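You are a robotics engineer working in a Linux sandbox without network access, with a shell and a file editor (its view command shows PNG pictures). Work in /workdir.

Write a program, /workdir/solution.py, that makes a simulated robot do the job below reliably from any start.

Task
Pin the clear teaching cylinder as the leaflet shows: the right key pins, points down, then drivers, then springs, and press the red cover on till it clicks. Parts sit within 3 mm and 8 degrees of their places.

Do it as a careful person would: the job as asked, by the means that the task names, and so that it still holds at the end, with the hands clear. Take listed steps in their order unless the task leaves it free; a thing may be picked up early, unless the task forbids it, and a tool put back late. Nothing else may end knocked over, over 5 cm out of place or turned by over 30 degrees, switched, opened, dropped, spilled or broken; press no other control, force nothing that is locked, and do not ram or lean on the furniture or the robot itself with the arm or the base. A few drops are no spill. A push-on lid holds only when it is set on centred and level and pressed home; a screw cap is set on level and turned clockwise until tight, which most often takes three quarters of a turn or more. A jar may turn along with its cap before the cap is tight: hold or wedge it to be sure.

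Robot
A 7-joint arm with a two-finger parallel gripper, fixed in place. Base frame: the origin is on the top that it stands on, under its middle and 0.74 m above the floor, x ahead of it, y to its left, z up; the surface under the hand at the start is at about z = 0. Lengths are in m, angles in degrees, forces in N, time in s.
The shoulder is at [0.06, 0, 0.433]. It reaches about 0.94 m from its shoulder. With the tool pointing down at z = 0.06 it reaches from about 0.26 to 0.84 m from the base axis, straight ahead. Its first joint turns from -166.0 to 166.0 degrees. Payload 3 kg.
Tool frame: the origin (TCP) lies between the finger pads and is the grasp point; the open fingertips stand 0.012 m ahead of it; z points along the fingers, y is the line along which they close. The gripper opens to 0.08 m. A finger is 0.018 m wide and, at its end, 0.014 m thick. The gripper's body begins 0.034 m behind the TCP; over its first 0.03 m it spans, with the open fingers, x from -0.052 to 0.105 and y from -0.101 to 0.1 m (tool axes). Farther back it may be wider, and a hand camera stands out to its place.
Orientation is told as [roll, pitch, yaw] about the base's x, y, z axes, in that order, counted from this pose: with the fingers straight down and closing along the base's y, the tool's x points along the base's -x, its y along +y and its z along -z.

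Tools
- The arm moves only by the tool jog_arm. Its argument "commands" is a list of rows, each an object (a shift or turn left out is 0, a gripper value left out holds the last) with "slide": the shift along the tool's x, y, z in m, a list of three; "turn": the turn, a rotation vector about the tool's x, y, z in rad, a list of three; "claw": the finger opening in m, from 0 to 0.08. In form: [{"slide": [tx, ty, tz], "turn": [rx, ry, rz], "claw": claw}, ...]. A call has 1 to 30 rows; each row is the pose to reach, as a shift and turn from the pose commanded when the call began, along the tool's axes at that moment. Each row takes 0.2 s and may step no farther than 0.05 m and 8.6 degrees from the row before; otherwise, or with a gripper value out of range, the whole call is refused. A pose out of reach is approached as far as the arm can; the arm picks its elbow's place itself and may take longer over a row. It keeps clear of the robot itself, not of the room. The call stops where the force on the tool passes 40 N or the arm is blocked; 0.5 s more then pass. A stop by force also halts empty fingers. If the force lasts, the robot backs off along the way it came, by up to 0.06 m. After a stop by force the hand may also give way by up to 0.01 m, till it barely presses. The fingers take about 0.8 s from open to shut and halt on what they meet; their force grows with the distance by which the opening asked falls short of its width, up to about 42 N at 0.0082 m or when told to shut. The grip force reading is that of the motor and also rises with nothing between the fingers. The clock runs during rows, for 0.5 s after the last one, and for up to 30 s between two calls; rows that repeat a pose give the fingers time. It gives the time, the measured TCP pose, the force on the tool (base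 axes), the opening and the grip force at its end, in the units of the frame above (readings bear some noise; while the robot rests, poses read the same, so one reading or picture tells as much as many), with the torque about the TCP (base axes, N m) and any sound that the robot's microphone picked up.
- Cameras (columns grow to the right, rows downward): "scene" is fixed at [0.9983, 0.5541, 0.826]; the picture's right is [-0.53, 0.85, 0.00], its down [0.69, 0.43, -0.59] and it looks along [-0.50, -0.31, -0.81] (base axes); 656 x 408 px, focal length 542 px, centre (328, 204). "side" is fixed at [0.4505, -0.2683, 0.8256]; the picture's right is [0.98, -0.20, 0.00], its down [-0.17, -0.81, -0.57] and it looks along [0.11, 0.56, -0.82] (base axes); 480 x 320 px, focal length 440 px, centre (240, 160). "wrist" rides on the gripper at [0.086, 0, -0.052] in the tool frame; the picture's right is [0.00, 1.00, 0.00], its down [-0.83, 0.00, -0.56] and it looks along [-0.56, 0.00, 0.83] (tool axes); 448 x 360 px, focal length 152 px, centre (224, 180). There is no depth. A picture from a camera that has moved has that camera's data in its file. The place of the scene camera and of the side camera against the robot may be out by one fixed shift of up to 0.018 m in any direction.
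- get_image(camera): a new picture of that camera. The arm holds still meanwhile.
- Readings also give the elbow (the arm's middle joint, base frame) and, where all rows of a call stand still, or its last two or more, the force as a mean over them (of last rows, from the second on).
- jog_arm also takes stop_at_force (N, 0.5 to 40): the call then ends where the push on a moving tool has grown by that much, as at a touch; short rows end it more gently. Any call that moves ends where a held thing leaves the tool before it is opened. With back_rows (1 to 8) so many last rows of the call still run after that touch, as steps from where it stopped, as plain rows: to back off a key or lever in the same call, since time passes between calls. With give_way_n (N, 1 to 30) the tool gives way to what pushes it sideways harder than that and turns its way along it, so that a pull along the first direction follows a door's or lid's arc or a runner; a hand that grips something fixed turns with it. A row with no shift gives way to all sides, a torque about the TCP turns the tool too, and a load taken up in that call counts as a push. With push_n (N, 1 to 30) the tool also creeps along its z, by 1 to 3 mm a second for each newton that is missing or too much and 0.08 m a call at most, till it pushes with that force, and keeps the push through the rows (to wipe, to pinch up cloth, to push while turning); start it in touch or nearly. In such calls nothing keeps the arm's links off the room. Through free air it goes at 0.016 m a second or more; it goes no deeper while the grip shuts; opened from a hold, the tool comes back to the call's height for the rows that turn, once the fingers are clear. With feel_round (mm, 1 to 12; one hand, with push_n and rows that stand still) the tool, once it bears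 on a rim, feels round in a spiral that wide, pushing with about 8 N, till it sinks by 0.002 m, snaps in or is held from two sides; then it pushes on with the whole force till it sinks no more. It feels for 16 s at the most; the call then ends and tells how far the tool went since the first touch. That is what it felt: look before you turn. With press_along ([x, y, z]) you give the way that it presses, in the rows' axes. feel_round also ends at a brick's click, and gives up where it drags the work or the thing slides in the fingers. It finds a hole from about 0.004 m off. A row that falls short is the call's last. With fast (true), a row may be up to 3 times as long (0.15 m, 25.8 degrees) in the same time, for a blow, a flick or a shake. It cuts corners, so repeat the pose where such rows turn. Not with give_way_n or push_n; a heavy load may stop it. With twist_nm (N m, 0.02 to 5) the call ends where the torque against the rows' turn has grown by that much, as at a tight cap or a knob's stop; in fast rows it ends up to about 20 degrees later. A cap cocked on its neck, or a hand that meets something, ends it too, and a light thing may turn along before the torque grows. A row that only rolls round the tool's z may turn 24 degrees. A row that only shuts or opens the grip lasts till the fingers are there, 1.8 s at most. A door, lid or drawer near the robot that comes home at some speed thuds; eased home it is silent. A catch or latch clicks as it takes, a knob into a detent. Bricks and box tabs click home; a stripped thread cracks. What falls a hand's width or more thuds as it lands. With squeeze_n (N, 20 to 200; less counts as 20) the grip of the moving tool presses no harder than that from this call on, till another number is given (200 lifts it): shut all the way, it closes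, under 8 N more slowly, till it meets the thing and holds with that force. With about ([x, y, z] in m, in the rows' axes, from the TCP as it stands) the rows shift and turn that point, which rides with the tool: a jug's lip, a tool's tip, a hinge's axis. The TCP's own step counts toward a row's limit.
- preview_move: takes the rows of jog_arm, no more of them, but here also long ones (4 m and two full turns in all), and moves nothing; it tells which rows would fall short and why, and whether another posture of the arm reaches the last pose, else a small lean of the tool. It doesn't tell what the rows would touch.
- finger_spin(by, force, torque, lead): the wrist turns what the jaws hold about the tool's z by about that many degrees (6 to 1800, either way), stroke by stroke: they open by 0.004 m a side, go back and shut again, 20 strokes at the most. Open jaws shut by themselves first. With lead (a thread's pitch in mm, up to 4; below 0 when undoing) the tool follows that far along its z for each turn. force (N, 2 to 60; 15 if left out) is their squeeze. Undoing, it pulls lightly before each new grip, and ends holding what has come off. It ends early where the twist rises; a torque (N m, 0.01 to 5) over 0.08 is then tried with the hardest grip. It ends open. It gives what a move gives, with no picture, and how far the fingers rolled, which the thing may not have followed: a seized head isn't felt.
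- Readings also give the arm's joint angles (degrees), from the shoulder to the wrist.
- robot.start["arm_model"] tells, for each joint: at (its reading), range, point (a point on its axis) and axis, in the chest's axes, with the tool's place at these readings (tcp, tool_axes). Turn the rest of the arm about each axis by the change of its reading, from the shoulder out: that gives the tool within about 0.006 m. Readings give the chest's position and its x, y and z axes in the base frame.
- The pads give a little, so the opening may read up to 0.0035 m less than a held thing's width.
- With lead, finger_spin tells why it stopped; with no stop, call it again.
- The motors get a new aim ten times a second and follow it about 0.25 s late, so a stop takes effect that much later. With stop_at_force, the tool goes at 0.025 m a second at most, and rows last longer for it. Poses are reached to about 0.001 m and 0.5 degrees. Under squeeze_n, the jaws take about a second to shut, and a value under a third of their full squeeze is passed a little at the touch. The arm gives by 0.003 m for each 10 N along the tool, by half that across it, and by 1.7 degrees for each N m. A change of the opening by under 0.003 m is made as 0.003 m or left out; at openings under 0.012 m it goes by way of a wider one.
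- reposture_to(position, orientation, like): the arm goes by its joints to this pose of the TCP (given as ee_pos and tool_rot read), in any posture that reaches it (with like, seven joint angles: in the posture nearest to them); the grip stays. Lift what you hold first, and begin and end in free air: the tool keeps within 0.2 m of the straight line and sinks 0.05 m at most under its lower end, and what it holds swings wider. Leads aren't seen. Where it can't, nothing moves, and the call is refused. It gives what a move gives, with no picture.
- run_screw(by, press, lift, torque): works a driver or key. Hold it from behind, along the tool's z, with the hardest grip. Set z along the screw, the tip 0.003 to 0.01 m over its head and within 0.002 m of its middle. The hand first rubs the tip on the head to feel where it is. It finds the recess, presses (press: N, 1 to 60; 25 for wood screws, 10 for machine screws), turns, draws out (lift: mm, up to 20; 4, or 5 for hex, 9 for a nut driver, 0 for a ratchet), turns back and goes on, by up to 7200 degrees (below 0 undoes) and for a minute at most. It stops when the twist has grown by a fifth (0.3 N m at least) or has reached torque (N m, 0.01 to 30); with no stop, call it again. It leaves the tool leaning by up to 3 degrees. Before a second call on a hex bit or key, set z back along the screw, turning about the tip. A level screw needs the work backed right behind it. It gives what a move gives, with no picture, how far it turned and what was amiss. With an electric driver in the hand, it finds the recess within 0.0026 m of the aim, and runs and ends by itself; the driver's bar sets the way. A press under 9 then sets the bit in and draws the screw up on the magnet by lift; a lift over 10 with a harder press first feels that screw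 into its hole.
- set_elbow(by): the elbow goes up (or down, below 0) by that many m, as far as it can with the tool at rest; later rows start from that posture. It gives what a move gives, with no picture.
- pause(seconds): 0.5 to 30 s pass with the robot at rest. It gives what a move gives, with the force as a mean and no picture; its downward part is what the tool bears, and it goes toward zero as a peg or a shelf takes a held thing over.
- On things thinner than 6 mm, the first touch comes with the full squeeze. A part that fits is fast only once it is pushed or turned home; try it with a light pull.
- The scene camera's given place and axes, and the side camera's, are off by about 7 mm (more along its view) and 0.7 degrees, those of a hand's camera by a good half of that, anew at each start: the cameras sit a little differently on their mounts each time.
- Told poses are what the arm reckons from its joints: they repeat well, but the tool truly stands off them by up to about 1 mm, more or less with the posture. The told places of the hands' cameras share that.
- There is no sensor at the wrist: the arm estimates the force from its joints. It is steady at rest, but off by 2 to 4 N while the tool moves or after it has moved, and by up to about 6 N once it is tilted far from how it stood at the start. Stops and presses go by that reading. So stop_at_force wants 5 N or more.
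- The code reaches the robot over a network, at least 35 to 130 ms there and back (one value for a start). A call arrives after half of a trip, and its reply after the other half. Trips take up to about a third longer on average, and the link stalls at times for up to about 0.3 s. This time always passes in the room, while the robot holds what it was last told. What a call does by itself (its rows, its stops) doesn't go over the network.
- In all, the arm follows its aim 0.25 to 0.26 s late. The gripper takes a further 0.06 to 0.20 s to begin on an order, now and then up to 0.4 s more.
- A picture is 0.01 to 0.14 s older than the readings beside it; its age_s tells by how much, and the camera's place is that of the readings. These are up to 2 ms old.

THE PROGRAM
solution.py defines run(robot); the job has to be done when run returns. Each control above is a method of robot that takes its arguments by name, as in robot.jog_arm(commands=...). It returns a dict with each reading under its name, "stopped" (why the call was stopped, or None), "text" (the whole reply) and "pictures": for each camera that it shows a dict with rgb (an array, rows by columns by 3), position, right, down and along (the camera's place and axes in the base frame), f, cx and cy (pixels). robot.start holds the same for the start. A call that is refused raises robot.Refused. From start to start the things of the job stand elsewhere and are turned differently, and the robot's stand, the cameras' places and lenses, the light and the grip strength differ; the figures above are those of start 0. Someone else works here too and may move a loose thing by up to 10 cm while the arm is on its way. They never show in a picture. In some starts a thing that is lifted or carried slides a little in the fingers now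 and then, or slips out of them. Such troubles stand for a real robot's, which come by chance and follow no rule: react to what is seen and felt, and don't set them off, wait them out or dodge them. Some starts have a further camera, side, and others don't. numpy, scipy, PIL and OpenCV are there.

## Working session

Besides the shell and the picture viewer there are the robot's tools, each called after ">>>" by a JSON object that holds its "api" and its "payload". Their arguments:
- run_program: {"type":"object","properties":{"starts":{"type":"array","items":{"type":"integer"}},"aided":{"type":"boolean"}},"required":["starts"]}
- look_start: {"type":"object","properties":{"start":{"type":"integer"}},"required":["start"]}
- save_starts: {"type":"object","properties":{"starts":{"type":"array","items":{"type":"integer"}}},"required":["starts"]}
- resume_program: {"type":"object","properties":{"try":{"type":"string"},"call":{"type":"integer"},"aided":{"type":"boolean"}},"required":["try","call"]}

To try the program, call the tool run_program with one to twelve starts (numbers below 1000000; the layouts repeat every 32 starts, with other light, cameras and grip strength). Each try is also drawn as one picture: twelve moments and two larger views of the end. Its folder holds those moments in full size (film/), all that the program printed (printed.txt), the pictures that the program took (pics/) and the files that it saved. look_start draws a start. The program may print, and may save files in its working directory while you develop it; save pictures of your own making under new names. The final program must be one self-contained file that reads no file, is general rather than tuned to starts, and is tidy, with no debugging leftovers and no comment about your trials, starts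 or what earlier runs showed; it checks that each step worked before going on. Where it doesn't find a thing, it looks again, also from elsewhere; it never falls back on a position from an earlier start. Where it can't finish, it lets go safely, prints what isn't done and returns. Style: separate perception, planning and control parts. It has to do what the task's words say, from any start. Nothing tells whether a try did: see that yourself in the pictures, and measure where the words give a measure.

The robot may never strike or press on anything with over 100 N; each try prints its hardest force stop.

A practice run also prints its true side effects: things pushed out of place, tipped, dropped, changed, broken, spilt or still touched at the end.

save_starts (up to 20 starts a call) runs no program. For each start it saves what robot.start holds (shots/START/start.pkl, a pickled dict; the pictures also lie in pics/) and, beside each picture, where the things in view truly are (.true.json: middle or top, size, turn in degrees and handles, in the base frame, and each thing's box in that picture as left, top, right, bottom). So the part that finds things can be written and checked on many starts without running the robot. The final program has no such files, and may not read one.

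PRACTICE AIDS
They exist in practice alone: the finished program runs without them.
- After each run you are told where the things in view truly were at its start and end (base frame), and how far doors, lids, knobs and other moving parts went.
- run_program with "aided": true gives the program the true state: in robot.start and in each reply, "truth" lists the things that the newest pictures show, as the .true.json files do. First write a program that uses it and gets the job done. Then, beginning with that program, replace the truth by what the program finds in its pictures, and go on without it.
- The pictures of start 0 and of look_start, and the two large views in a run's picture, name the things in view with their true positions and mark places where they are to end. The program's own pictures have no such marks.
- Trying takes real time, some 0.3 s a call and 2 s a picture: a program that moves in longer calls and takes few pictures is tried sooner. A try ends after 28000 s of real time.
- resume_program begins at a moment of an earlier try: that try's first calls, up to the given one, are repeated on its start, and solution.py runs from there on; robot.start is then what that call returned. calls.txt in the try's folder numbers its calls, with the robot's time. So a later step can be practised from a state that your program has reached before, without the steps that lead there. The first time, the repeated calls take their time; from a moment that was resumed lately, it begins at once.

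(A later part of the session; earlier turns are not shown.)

```bash
cd /workdir && ls && wc -l src/* && cat build.sh && cat src/a_head.py src/b_view.py
```

```text
__pycache__
body.py
body_a1.py
body_a2.py
body_c.py
body_d.py
body_n.py
body_s.py
build.sh
data.py
dev.py
devlog.py
devtrace.py
ed.py
geo.py
kin.py
lib0.py
mont.py
pics
rep.py
runs
sh.py
shots
solution.py
src
start0
t1.py
t10.py
t11.py
t12.py
t13.py
t2.py
t20.py
t21.py
t22.py
t23.py
t24.py
t25.py
t26.py
t27.py
t28.py
t29.py
t3.py
t30.py
t31.py
t32.py
t33.py
t34.py
t35.py
t36.py
t37.py
t38.py
t39.py
t4.py
t40.py
t41.py
t42.py
t43.py
t44.py
t45.py
t46.py
t47.py
t48.py
t49.py
t5.py
t50.py
t51.py
t52.py
t53.py
t54.py
t55.py
t56.py
t57.py
t58.py
t59.py
t6.py
t60.py
t61.py
t62.py
t7.py
t8.py
t9.py
t_cal.py
t_cal2.py
tab.py
tw.py
up.py
v
  236 src/a_head.py
  267 src/b_view.py
  117 src/c_cyl.py
   92 src/d_fix.py
   37 src/e_cover.py
  193 src/f_parts.py
  193 src/m_plan.py
  280 src/n_plan.py
   80 src/p_arm.py
  431 src/q_job.py
 1926 total
#!/bin/bash
cd /workdir; cat src/*.py > v/clean.py
if [ "$1" = clean ]; then cp v/clean.py solution.py; else cat v/clean.py devlog.py devtrace.py ${1:-body.py} > solution.py; fi
python3 -m py_compile solution.py
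"""Pin a clear teaching cylinder: key pins, drivers, springs, then the cover.

The file has four parts: the shapes of the things, perception, planning and
control.  Lengths are in metres, angles in radians unless a name says otherwise.
"""
import itertools
import re
from dataclasses import dataclass, field, replace
from functools import cached_property

import cv2
import numpy as np
from scipy import ndimage
from scipy.optimize import least_squares, minimize
from scipy.spatial.transform import Rotation

# =============================================================================
# Shapes of the things
# =============================================================================

# The cylinder's frame: x runs from the key's bow along the row of chambers.
TOP_Z = 0.128                        # the face with the chambers' mouths
SHEAR_Z = 0.081                      # where the right key pins end
PITCH = 0.021
OUTLINE = np.array([0.1225, 0.025])  # the white line round that face
RING_RADIUS = 0.0093                 # the brass ring round each mouth
PLATE_SIZE, PLATE_X = np.array([0.194, 0.109]), -0.012
BOW_CENTRE, BOW_RADIUS = np.array([-0.099, 0.0, 0.049]), 0.033
BARREL_CENTRE, BARREL_LENGTH, BARREL_RADIUS = np.array([0.0, 0.0, 0.050]), 0.134, 0.039
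BOARD_Z = 0.010                      # height of the plate, the tray and the strips

TRAY_SIZE = np.array([0.180, 0.102])
STRIP_SIZE = np.array([0.211, 0.044])
SOCKET_Z = 0.004                     # floor of the sockets in the tray and the strips
COVER_SIZE = np.array([0.131, 0.033, 0.016])
COVER_CORNERS = np.array(list(itertools.product((-1, 1), repeat=3))) * COVER_SIZE / 2
COVER_SEAT_Z = 0.129                 # its middle, once it is down over the cylinder's top
LEAFLET_SIZE, LEAFLET_LEAN = np.array([0.420, 0.297]), np.radians(30)

RADIUS = 0.007                       # of all pins and springs
POINT_LENGTH, POINT_RADIUS, BEVEL = 0.0042, 0.0028, 0.0013
LENGTH = {"orange": 0.019, "red": 0.022, "yellow": 0.025, "green": 0.028, "blue": 0.031,
          "purple": 0.034, "pink": 0.037, "driver": 0.022, "spring": 0.024}
KEY_PINS = ("green", "red", "purple", "yellow", "blue")  # the leaflet's order, from the bow

HUE = {"red": -3, "orange": 22, "driver": 40, "yellow": 50, "green": 146,  # degrees
       "blue": -141, "purple": -86, "pink": -25}

UP = np.array([0.0, 0.0, 1.0])


def unit(v):
    return v / np.linalg.norm(v, axis=-1, keepdims=True)


def turn(axis, angle):
    """Rotation matrix about a named axis."""
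    return Rotation.from_euler(axis, angle).as_matrix()


def heading(yaw):
    return np.array([np.cos(yaw), np.sin(yaw), 0.0])


def wrap(angle, period=2 * np.pi):
    return (angle + period / 2) % period - period / 2


def grid(*axes):
    return np.array(list(itertools.product(*axes)), float)


CIRCLE = np.array([heading(angle) for angle in np.radians(np.arange(0, 360, 15))])


@dataclass
class Flat:
    """The place of a thing that rests level."""
    x: float
    y: float
    yaw: float

    @property
    def axes(self):
        return turn("z", self.yaw)

    def at(self, local):
        """Base frame places of points given in the thing's frame."""
        return np.asarray(local, float) @ self.axes.T + [self.x, self.y, 0.0]

    def local(self, points):
        return (np.asarray(points, float) - [self.x, self.y, 0.0]) @ self.axes

    def covers(self, point, size):
        return bool((np.abs(self.local(point)[:2]) < size[:2] / 2).all())

    def reversed(self):
        return Flat(self.x, self.y, wrap(self.yaw + np.pi))


@dataclass
class Solid:
    """The place of a thing that may lean: its middle and its axes."""
    centre: np.ndarray
    axes: np.ndarray

    def at(self, local):
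        return np.asarray(local) @ self.axes.T + self.centre

    def changed(self, change):
        """Shifted along and turned about its own axes."""
        return Solid(self.at(change[:3]), self.axes @ Rotation.from_rotvec(change[3:6]).as_matrix())

    def moved(self, shift):
        return Solid(self.centre + shift, self.axes)

    @property
    def flat(self):
        return Flat(*self.centre[:2], np.arctan2(self.axes[1, 0], self.axes[0, 0]))


@dataclass(eq=False)
class Part:
    """A pin or a spring.  Its axis runs from the end that goes in first to the other."""
    kind: str
    centre: np.ndarray
    axis: np.ndarray = field(default_factory=UP.copy)
    score: float = 0.0  # how well it fits the pictures
    yellowness: float = 0.0
    is_doubtful: bool = False  # which end is its point could not be seen

    @property
    def length(self):
        return LENGTH[self.kind]

    @property
    def stands(self):
        return self.axis[2] > 0.99

    @property
    def lies(self):
        return abs(self.axis[2]) < 0.1

    @property
    def half_height(self):
        return self.length / 2 * abs(self.axis[2]) + RADIUS * np.hypot(*self.axis[:2])

    @property
    def foot(self):
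        return self.centre - self.axis * self.length / 2

    @property
    def head(self):
        return self.centre + self.axis * self.length / 2

    @property
    def axes(self):
        across = unit(np.cross(UP, self.axis) + [0, 1e-9, 0])
        return np.c_[np.cross(across, self.axis), across, self.axis]

    @property
    def solid(self):
        return Solid(self.centre, self.axes)

    def corners(self, sunk=0.0):
        """Points in its own frame that span the part, but for what is sunk in a socket."""
        half, bevel = self.length / 2, 0.0008 if self.kind == "spring" else BEVEL
        rings = [(RADIUS - bevel, half), (RADIUS, half - bevel)]
        if sunk or self.kind in ("driver", "spring"):
            rings += [(RADIUS, max(sunk, bevel) - half), (RADIUS - bevel, sunk - half)]
        else:
            rings += [(RADIUS, POINT_LENGTH - half), (POINT_RADIUS, -half)]
        return np.concatenate([radius * CIRCLE + z * UP for radius, z in rings])

    def covers(self, point):
        """Whether a point lies so near, seen from above, that no other part can be there."""
        along = np.clip((point - self.centre) @ self.axis, -self.length / 2, self.length / 2)
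        return np.linalg.norm((self.centre + along * self.axis - point)[:2]) < 1.6 * RADIUS

    def moved(self, shift):
        return replace(self, centre=self.centre + shift)

    def swung(self, about_vertical, upward=0.0):
        tipped = self.axes @ turn("y", -upward)[:, 2]
        return replace(self, axis=turn("z", about_vertical) @ tipped)

    def reversed(self):
        return replace(self, axis=-self.axis)


def chamber(index, z=TOP_Z):
    """A point on a chamber's axis, in the cylinder's frame."""
    return np.array([(index - 2) * PITCH, 0.0, z])


def seated(kind, index, cylinder):
    """A part where it belongs, in a chamber."""
    head = SHEAR_Z + {"driver": LENGTH["driver"], "spring": LENGTH["driver"] + LENGTH["spring"]}.get(kind, 0.0)
    return Part(kind, cylinder.at(chamber(index, head - LENGTH[kind] / 2)))


def is_down(cover, cylinder):
    """Whether the cover has slipped over the cylinder's top on all sides."""
    rim = cylinder.local(cover.at(COVER_CORNERS[::2]))
    return np.abs(rim[:, :2].mean(0)).max() < 0.007 and TOP_Z - 0.012 < rim[:, 2].max() < TOP_Z - 0.002


@dataclass
class Bench:
    """What is known of the things on the table."""
    cylinder: Flat
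    leaflet: Flat = None
    trays: list = field(default_factory=list)
    strips: list = field(default_factory=list)
    cover: Solid = None
    parts: list = field(default_factory=list)

    @property
    def dark_boards(self):
        """(place, size) of the cylinder's plate and the tray."""
        plate = Flat(*self.cylinder.at([PLATE_X, 0, 0])[:2], self.cylinder.yaw)
        return [(plate, PLATE_SIZE)] + [(tray, TRAY_SIZE) for tray in self.trays]

    @property
    def boards(self):
        return self.dark_boards + [(strip, STRIP_SIZE) for strip in self.strips]

    def resting(self, part):
        """The part at the height that it has on the table, on a board or in a socket."""
        floor = 0.0
        for index, (place, size) in enumerate(self.boards):
            if place.covers(part.centre, size):
                floor = SOCKET_Z if index and not part.lies else BOARD_Z
        return part.moved((floor + part.half_height - part.centre[2]) * UP)


# =============================================================================
# Perception
# =============================================================================

def read_pixels(image, pixels):
    """An image's values at fractional pixels; zero outside it."""
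    pixels = np.atleast_2d(np.clip(pixels, -10, 1e4)).astype(np.float32)
    rows = pixels.reshape(-1, *pixels.shape[-2:])
    values = cv2.remap(image, rows[..., 0], rows[..., 1], cv2.INTER_LINEAR)
    return values.reshape(pixels.shape[:-1] + image.shape[2:])


class View:
    """A picture with its camera.  `mount` corrects the told place and axes."""

    def __init__(self, picture, mount=None, hidden=None):
        self.rgb = np.ascontiguousarray(picture["rgb"], dtype=np.float32)
        u, _, vt = np.linalg.svd(np.array([picture[k] for k in ("right", "down", "along")]).T)
        self.told = np.array(picture["position"], float), u @ vt
        self.f = picture["f"]
        self.centre = np.array([picture["cx"], picture["cy"]]) - 0.5
        self.free = np.ones(self.rgb.shape[:2], np.float32)
        if hidden is not None:
            self.free[hidden] = 0.0
        self.set_mount(np.zeros(6) if mount is None else mount)

    def set_mount(self, mount):
        origin, axes = self.told
        self.origin = origin + axes @ mount[:3]
        self.axes = axes @ Rotation.from_rotvec(mount[3:]).as_matrix()

    def project(self, points):
        local = (np.asarray(points) - self.origin) @ self.axes
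        return local[..., :2] / np.maximum(local[..., 2:], 1e-4) * self.f + self.centre

    def rays(self, pixels):
        xy = (np.asarray(pixels, float) - self.centre) / self.f
        return np.concatenate([xy, np.ones_like(xy[..., :1])], -1) @ self.axes.T

    def on_level(self, pixels, z):
        rays = self.rays(pixels)
        return self.origin + rays * (z - self.origin[2]) / np.minimum(rays[..., 2:], -1e-3)

    def scale(self, point):
        """Pixels for each metre at a point."""
        return self.f / max((point - self.origin) @ self.axes[:, 2], 1e-3)

    def sample(self, image, points):
        """The values of a picture-sized array where the points appear; zero outside."""
        return read_pixels(image, self.project(points))

    def sees(self, points):
        return self.sample(self.free, points) > 0.99

    def hide(self, points):
        """Mask the part of the picture that a convex thing with these corners takes up."""
        depths = (points - self.origin) @ self.axes[:, 2] - 0.01
        cuts = [a + (b - a) * da / (da - db)
                for (a, da), (b, db) in itertools.combinations(zip(points, depths), 2) if da * db < 0]
        corners = np.array(list(points[depths > 0]) + cuts)
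        if len(corners) > 2:
            cv2.fillConvexPoly(self.free, cv2.convexHull(np.round(self.project(corners)).astype(np.int32)), 0.0)

    @property
    def white(self):
        return self.rgb.min(2)

    @property
    def grey(self):
        return self.rgb.mean(2)

    @property
    def brass(self):
        return self.rgb @ np.array([0.7, 0.3, -1.0], np.float32)

    @cached_property
    def tint(self):
        """Colour as a plane vector: its direction is the hue, its length the saturation."""
        tint = self.rgb @ np.float32([[1, 0], [-0.5, 0.866], [-0.5, -0.866]])
        grey = self.grey
        levels, sample = grey[self.free > 0][::5], tint[self.free > 0][::5]
        bands = np.array_split(np.argsort(levels), 6)[:5]
        for channel in (0, 1):  # most things are grey: take off the cast that they have at each brightness
            tint[..., channel] -= np.interp(grey, [np.median(levels[band]) for band in bands],
                                            [np.median(sample[band, channel]) for band in bands])
        return tint / (self.rgb.max(2, keepdims=True) + 10)

    @cached_property
    def wire(self):
        """High where thin dark and bright lines lie close together, as in a spring."""
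        tone, disc = np.log(self.grey + 10), cv2.getStructuringElement(cv2.MORPH_ELLIPSE, (5, 5))
        lines = cv2.morphologyEx(tone, cv2.MORPH_CLOSE, disc) - cv2.morphologyEx(tone, cv2.MORPH_OPEN, disc)
        grain = np.median(lines[self.free > 0])
        return np.tanh(np.maximum(blur(lines, 0.6) - grain, 0) / (0.06 + 2.5 * grain))

    def evidence(self, kind):
        """From 0 to 1, how much each pixel looks like a part of that kind."""
        if kind == "spring":
            return self.wire
        along, across = np.moveaxis(self.tint @ turn("z", np.radians(HUE[kind]))[:2, :2], 2, 0)
        return np.tanh(np.maximum(along - 0.7 * np.abs(across), 0) / 0.3).astype(np.float32)


def blur(image, sigma):
    return cv2.GaussianBlur(image, (0, 0), sigma)


class Chart:
    """A square patch of a level plane, on which pictures are laid out as seen from above."""

    def __init__(self, centre, half, cell):
        self.cell = cell
        self.corner = np.asarray(centre[:2]) - half
        steps = np.arange(int(2 * half / cell) + 1) * cell
        self.x, self.y = np.meshgrid(self.corner[0] + steps, self.corner[1] + steps)

    def points(self, z):
        return np.stack([self.x, self.y, np.full_like(self.x, z)], -1)

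    def lay_out(self, view, image, z):
        return view.sample(image, self.points(z))

    def read(self, chart, points):
        cells = (points[:, :2] - self.corner) / self.cell
        return ndimage.map_coordinates(chart, cells.T[::-1], order=1)

    def mean_over(self, chart, local, yaw):
        """At each cell, the chart's mean over a pattern of points turned by yaw."""
        cells = np.round((local @ turn("z", yaw).T)[:, :2] / self.cell).astype(int)
        reach = np.abs(cells).max()
        kernel = np.zeros((2 * reach + 1, 2 * reach + 1), np.float32)
        np.add.at(kernel, (cells[:, 1] + reach, cells[:, 0] + reach), 1.0 / len(cells))
        return cv2.filter2D(chart, -1, kernel, borderType=cv2.BORDER_CONSTANT)

    def best_places(self, score_at, yaws, count, apart):
        """The best (score, place) pairs, no two of them nearer than `apart`."""
        best = np.full(self.x.shape, -np.inf, np.float32)
        best_yaw = np.zeros_like(best)
        for yaw in yaws:
            score = score_at(yaw)
            best_yaw[score > best] = yaw
            best = np.maximum(best, score)
        places = []
        for _ in range(count):
            i = np.unravel_index(best.argmax(), best.shape)
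            places.append((float(best[i]), Flat(self.x[i], self.y[i], float(best_yaw[i]))))
            best[np.hypot(self.x - self.x[i], self.y - self.y[i]) < apart] = -np.inf
        return places


def rectangle_rim(size, spacing, corner=0.002):
    """Points along a rectangle's sides, and the outward normals there."""
    points, normals = [], []
    for axis, sign in itertools.product((0, 1), (-1, 1)):
        reach = size[1 - axis] / 2 - corner
        for along in np.linspace(-reach, reach, max(3, int(2 * reach / spacing))):
            point, normal = np.zeros(3), np.zeros(3)
            point[axis], point[1 - axis], normal[axis] = sign * size[axis] / 2, along, sign
            points.append(point)
            normals.append(normal)
    return np.array(points), np.array(normals)


def ridge_offsets(profiles, step, width, reach):
    """Offset and strength of the brightest line that crosses each profile."""
    sigma = width / step
    return peak_offsets(-ndimage.gaussian_filter1d(profiles, sigma, axis=1, order=2) * sigma ** 2,
                        step, reach)


def peak_offsets(response, step, reach):
    """Offset from the middle and height of each row's peak; no height if it has none."""
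    middle, span = response.shape[1] // 2, int(round(reach / step))
    index = response[:, middle - span:middle + span + 1].argmax(1) + middle - span
    before, peak, after = (response[np.arange(len(index)), index + k] for k in (-1, 0, 1))
    fine = np.clip(0.5 * (before - after) / np.minimum(before - 2 * peak + after, -1e-6), -1, 1)
    return (index - middle + fine) * step, np.where((peak >= before) & (peak >= after), peak, 0.0)


@dataclass
class Marks:
    """Pixels at which the lines of a model were found, with the lines' normals."""
    local: np.ndarray
    pixels: np.ndarray
    normals: np.ndarray

    @staticmethod
    def found(view, local, points, normals, tangents, offsets, good):
        along = view.project(points + 1e-4 * tangents) - view.project(points)
        across = unit(np.stack([along[:, 1], -along[:, 0]], 1) + 1e-12)
        pixels = view.project(points + offsets[:, None] * normals)
        return Marks(local[good], pixels[good], across[good])

    def misses(self, view, points):
        return ((view.project(points) - self.pixels) * self.normals).sum(1)


def robust_fit(residuals, start, scale=0.3):
    return least_squares(residuals, start, loss="cauchy", f_scale=scale, x_scale=1e-3, max_nfev=60).x


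def outline(view, solid, corners, spacing):
    """Points of a convex thing (its own frame) on its outline in a view, and the normals there."""
    pixels = view.project(solid.at(corners))
    hull = cv2.convexHull(pixels.astype(np.float32), returnPoints=False)[:, 0]
    sides = pixels[np.roll(hull, -1)] - pixels[hull]
    ends = np.r_[0, np.cumsum(np.linalg.norm(sides, axis=1))]
    along = np.interp(np.linspace(0, ends[-1], int(np.clip(ends[-1] / spacing, 24, 300)), endpoint=False),
                      ends, np.arange(len(ends)))
    side, share = along.astype(int), (along % 1)[:, None]
    return (corners[hull[side]] * (1 - share) + corners[np.roll(hull, -1)[side]] * share,
            unit(sides[side, ::-1] * [1, -1] + 1e-12))


def mark_outline(view, image, solid, corners, reach):
    """Find where an image falls off across a thing's outline; also how many points were in sight."""
    step = 0.25
    local, normals = outline(view, solid, corners, 2.0)
    pixels = view.project(solid.at(local))
    lines = pixels[:, None] + np.arange(-reach - 2, reach + 2.1, step)[None, :, None] * normals[:, None]
    falls = -ndimage.gaussian_filter1d(read_pixels(image, lines), 0.7 / step, axis=1, order=1) / step
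    offsets, strength = peak_offsets(falls, step, reach)
    seen = (read_pixels(view.free, lines) > 0.99).all(1)
    good = seen & (strength > 4.0)
    return Marks(local[good], (pixels + offsets[:, None] * normals)[good], normals[good]), seen.sum()


def fit_outline(views, stages, guess, corners, leeway):
    """A convex thing near a guess, and by how many pixels each point of its outline is missed.

    The guess may be off by about `leeway` along and about its axes.  Each stage gives the
    views' images, how far from the outline to search in them, and the size of a fair miss.
    """
    def misses(x):
        solid = guess.changed(x * leeway)
        return np.concatenate([m.misses(view, solid.at(m.local)) for view, (m, _) in zip(views, found)])

    x = np.zeros(6)
    for images, reach, scale in stages:
        found = [mark_outline(view, image, guess.changed(x * leeway), corners, reach)
                 for view, image in zip(views, images)]
        if sum(len(marks.local) for marks, _ in found) < 20:
            return guess, np.array([np.inf])
        for _ in range(3):
            weights = 1 / np.hypot(1, misses(x) / scale)
            x = least_squares(lambda x: np.r_[weights * misses(x), x], x).x
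    unmarked = sum(seen - len(marks.local) for marks, seen in found)
    return guess.changed(x * leeway), np.r_[np.abs(misses(x)), [np.inf] * unmarked]


def hand_view(picture, pose, gap, mount):
    """A view from the hand camera, placed by the tool's pose, with the palm and the fingers masked."""
    def seated(origin, axes):
        return dict(picture, position=origin, right=axes[:, 0], down=axes[:, 1], along=axes[:, 2])

    bare = View(seated(CAMERA_PLACE, CAMERA_AXES), mount)
    hidden = np.zeros(bare.free.shape, np.uint8)
    hidden[int(bare.project([0.022, 0.0, -0.032])[1]):] = 1
    for side in (-1, 1):
        for part in (FINGER[:, 2] > -0.0091, FINGER[:, 2] < -0.0089):
            corners = bare.project((FINGER[part] + [0, gap / 2, 0]) * [1, side, 1])
            cv2.fillConvexPoly(hidden, cv2.convexHull(np.round(corners).astype(np.int32)), 1)
    margin = 5 if mount.any() else 15
    return View(seated(pose.at(CAMERA_PLACE), pose.axes @ CAMERA_AXES), mount,
                cv2.dilate(hidden, np.ones((margin, margin), np.uint8)) > 0)
```

```bash
cd /workdir && cat src/f_parts.py
```

```text
# ---- Pins and springs -----------------------------------------------------------

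LEANING = [np.cos(rise) * way + np.sin(rise) * UP for rise in np.radians([25, 50]) for way in CIRCLE[::2]]


def hide_fixtures(view, bench):
    """Mask the cylinder, the leaflet and the cover, through and past which no part is seen."""
    cylinder = bench.cylinder
    view.hide(cylinder.at(grid((-0.063, 0.063), (-0.014, 0.014), (0.05, TOP_Z + 0.001))))
    for centre, disc, offset in (
            (BARREL_CENTRE, CIRCLE[::3, ::-1] * (BARREL_RADIUS + 0.003), [BARREL_LENGTH / 2, 0, 0]),
            (BOW_CENTRE, CIRCLE[::3, [0, 2, 1]] * (BOW_RADIUS + 0.004), [0, 0.005, 0])):
        view.hide(cylinder.at(centre + np.r_[disc + offset, disc - offset]))
    if bench.leaflet:
        view.hide(leaflet_corners(bench.leaflet, 0.01))
    if bench.cover:
        view.hide(bench.cover.at(COVER_CORNERS * [1.04, 1.15, 1.2]))
    return view


def weighted_quantile(values, weights, share):
    order = np.argsort(values, 0)
    sums = np.cumsum(np.take_along_axis(weights, order, 0), 0)
    index = np.take_along_axis(order, (sums < share * sums[-1]).sum(0)[None], 0)
    return np.take_along_axis(values, index, 0)[0] * (sums[-1] > 0)


def search_spots(views, images, chart, heights, floor, count):
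    """Places at which the images show a patch of a part's size from most sides."""
    scores = []
    for points in map(chart.points, heights):
        weights = np.array([view.sees(points) / ((points - view.origin) ** 2).sum(2) ** 2 for view in views])
        agreed = weighted_quantile(np.array([v.sample(i, points) for v, i in zip(views, images)]), weights, 0.35)
        scores.append(chart.mean_over(agreed, np.r_[0.002 * CIRCLE, 0.0045 * CIRCLE], 0.0)
                      - chart.mean_over(agreed, 0.016 * CIRCLE, 0.0))
    spots = chart.best_places(lambda yaw: np.max(scores, 0), [0.0], count, 0.014)
    return [place.at([0, 0, 0.012]) for score, place in spots if score > floor]


def nearest_views(views, point, count):
    seeing = [view for view in views if view.sees(point + 0.005 * np.r_[CIRCLE[::6], [UP]]).all()]
    return sorted(seeing, key=lambda view: np.linalg.norm(view.origin - point))[:count]


def colour_at(views, points):
    """The hue in degrees and the saturation of the strongest colour at some points, glare left out."""
    tints = np.concatenate([view.sample(view.tint, points) for view in views])
    brightness = np.concatenate([view.sample(view.rgb, points).max(1) * view.sees(points) for view in views])
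    weights = (tints ** 2).sum(1) * np.where(brightness < 240, brightness, brightness / 50)
    x, y = (weighted_quantile(column, weights, 0.5) for column in tints.T)
    return np.degrees(np.arctan2(y, x)), np.hypot(x, y)


def matches(view, image, part, shifts):
    """For each shift of a part, by how much an image is higher inside its outline than round it."""
    sunk = BOARD_Z - SOCKET_Z if part.stands and abs(part.foot[2] - SOCKET_Z) < 0.002 else 0.0
    local, normals = outline(view, part.solid, part.corners(sunk), 2.5)
    pixels = view.project(part.solid.at(local) + shifts[:, None])
    band = max(1.0, 0.0013 * view.scale(part.centre))
    depths = np.array([-2.6, -1.4, -0.6, 0.6, 1.4, 2.6])[:, None, None, None] * band
    values = read_pixels(image, pixels + depths * normals)
    seen = read_pixels(view.free, pixels + 0.6 * band * normals) > 0.99
    return ((values[:3].mean(0) - values[3:].mean(0)) * seen).sum(1) / np.maximum(seen.sum(1), len(local) / 2)


STEEP=0
class PartFitter:
    """Fits a part of one kind to some views."""

    def __init__(self, views, kind):
        self.views, self.images = views, [view.evidence(kind) for view in views]

    def best_shift(self, part, shifts, steepness=STEEP):
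        weights = np.array([view.scale(part.centre) * unit(view.origin - part.centre)[2] ** steepness
                            for view in self.views])
        scores = [matches(view, image, part, shifts) for view, image in zip(self.views, self.images)]
        scores = weights @ scores / weights.sum()
        return replace(part.moved(shifts[scores.argmax()]), score=float(scores.max()))

    def slide(self, parts, reach, step):
        """The best fit among the given parts, each shifted on its level; one that leans, in height too."""
        steps = np.arange(-reach, reach + step / 2, step)
        return max((self.best_shift(part, grid(steps, steps, [0.0] if part.stands or part.lies else [-step, 0, step]))
                    for part in parts), key=lambda fit: fit.score)

    def refine(self, part, reach):
        """The best fit near a part that is known to stand, to lie or to lean."""
        for step, swing in ((0.001, 8.0), (0.0004, 3.0), (0.00015, 1.5)):
            swings = [0.0] if part.stands else np.radians([-swing, 0.0, swing])
            turned = [part.swung(*angles) for angles in itertools.product(swings, [0.0] if part.lies else swings)]
            part = self.slide(turned, reach, step)
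            reach = 1.5 * step
        return part

    def from_above(self, part):
        """A part's score in the steepest views: these tell its posture, for its sides mirror the table."""
        return self.best_shift(part, grid(*[(-0.001, 0, 0.001)] * 2, [0.0]), steepness=6).score

    def settle(self, kind, spot, bench, reach=0.008):
        """The best fit near a spot: standing, else lying, else leaning, any way round."""
        fits = []
        for axes, likelihood in (([UP], 1.1), (CIRCLE[:12], 1.0), (LEANING, 0.9)):
            part = self.slide([bench.resting(Part(kind, spot, axis)) for axis in axes], reach, 0.002)
            part = self.refine(bench.resting(part) if part.stands or part.lies else part, 0.002)
            fits.append((self.from_above(part) * likelihood, part))
        return max(fits, key=lambda fit: fit[0])[1]


def point_first(views, part):
    """A lying key pin, turned so that its point is where the best side view shows it."""
    if part.kind not in KEY_PINS or not part.lies:
        return part
    view = max(views, key=lambda v: v.scale(part.centre) * unit(v.origin - part.centre)[2] ** 2)
    images, leeway = [100 * view.evidence(part.kind)], np.array([0.0007, 0.002, 0.002, 0.05, 0.01, 0.001])
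    this, other = (np.minimum(fit_outline([view], ((images, 3, 1.0), (images, 1.5, 0.4)),
                                          way.solid, way.corners(), leeway)[1], 1.5).mean()
                   for way in (part, part.reversed()))
    return replace(part if this <= other else part.reversed(), is_doubtful=abs(this - other) < 0.08)


def colour_of(views, part):
    return colour_at(views, part.head - np.linspace(0.001, 0.012, 5)[:, None] * part.axis)


def nearest_kind(hue):
    return min(HUE, key=lambda kind: abs(wrap(HUE[kind] - hue, 360)))


def fit_pin(views, spot, bench):
    """The coloured pin or the driver at a spot; None if there is none."""
    kind = nearest_kind(colour_at(views, spot + np.linspace(-0.004, 0.026, 9)[:, None] * UP)[0])
    for _ in range(2):
        part = PartFitter(views, kind).settle(kind, spot, bench)
        hue, saturation = colour_of(views, part)
        kind, spot = nearest_kind(hue), part.centre
        if kind == part.kind:
            break
    if part.score < 0.2 or saturation < 0.22:
        return None
    if kind in ("yellow", "driver"):  # alike in hue, but the key pin is brighter and longer
        fitter = PartFitter(views, kind)
        pin, driver = (fitter.refine(bench.resting(replace(part, kind=k)), 0.003) for k in ("yellow", "driver"))
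        yellowness = hue + 50 * saturation + 100 * (pin.score / driver.score - 1)
        part = replace(pin if yellowness > 72 else driver, yellowness=yellowness)
    return replace(point_first(views, part), is_doubtful=False)


def fit_spring(views, spot, bench):
    part = PartFitter(views, "spring").settle("spring", spot, bench)
    if any(place.covers(part.centre, size) for place, size in bench.dark_boards):
        part.score /= 2  # the figures printed there look like wire, too
    return part if part.score > 0.2 and colour_of(views, part)[1] < 0.3 else None


def find_parts(views, bench, centre, half):
    """The pins and springs that some views show in a patch of the table."""
    chart, parts = Chart(centre, half, 0.002), []
    colours, wires = [np.linalg.norm(view.tint, axis=2) for view in views], [view.wire for view in views]
    for fit, spots in ((fit_pin, search_spots(views, colours, chart, (0.011, 0.021, 0.031), 0.06, 30)),
                       (fit_spring, search_spots(views, wires, chart, (0.011, 0.019), 0.12, 40))):
        for spot in spots:
            near = nearest_views(views, spot, 6)
            if len(near) >= min(2, len(views)) and not any(part.covers(spot) for part in parts):
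                part = fit(near, spot, bench)
                if part and not any(other.covers(part.centre) for other in parts):
                    parts.append(part)
    return parts


def refit_part(views, part, bench):
    """A part's exact place from near views, the last of them the nearest; None if it isn't there."""
    fitter, nearest = PartFitter(views, part.kind), PartFitter(views[-1:], part.kind)
    fit, other = fitter.refine(part, 0.005), fitter.settle(part.kind, part.centre, bench)
    if len(views) > 1 and fitter.from_above(other) > 1.15 * fitter.from_above(fit):
        fit = other
    near_fit = nearest.refine(fit, 0.003)
    if near_fit.score < (0.35 if part.kind == "spring" else 0.12):
        return None
    is_better = part.kind == "spring" or np.linalg.norm(near_fit.centre - fit.centre) > 0.0025
    return point_first(views, replace(near_fit if is_better else fit, score=max(part.score, near_fit.score)))


def shows_in_chamber(view, kind, index, cylinder):
    """Whether a part is seen through the cylinder's clear wall.  A spring also hides its driver's top."""
    def evidence(kind, depths=(0.0,)):
        head, face = seated(kind, index, cylinder).head, np.r_[0.002 * CIRCLE[::4], 0.004 * CIRCLE[::2]]
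        return np.mean([view.sample(view.evidence(kind), head - depth * UP + face) for depth in depths])

    if kind == "spring":
        return evidence("spring", (0.0, 0.005, 0.010, 0.015)) - evidence("driver") > 0.42
    return evidence(kind) > 0.32
```

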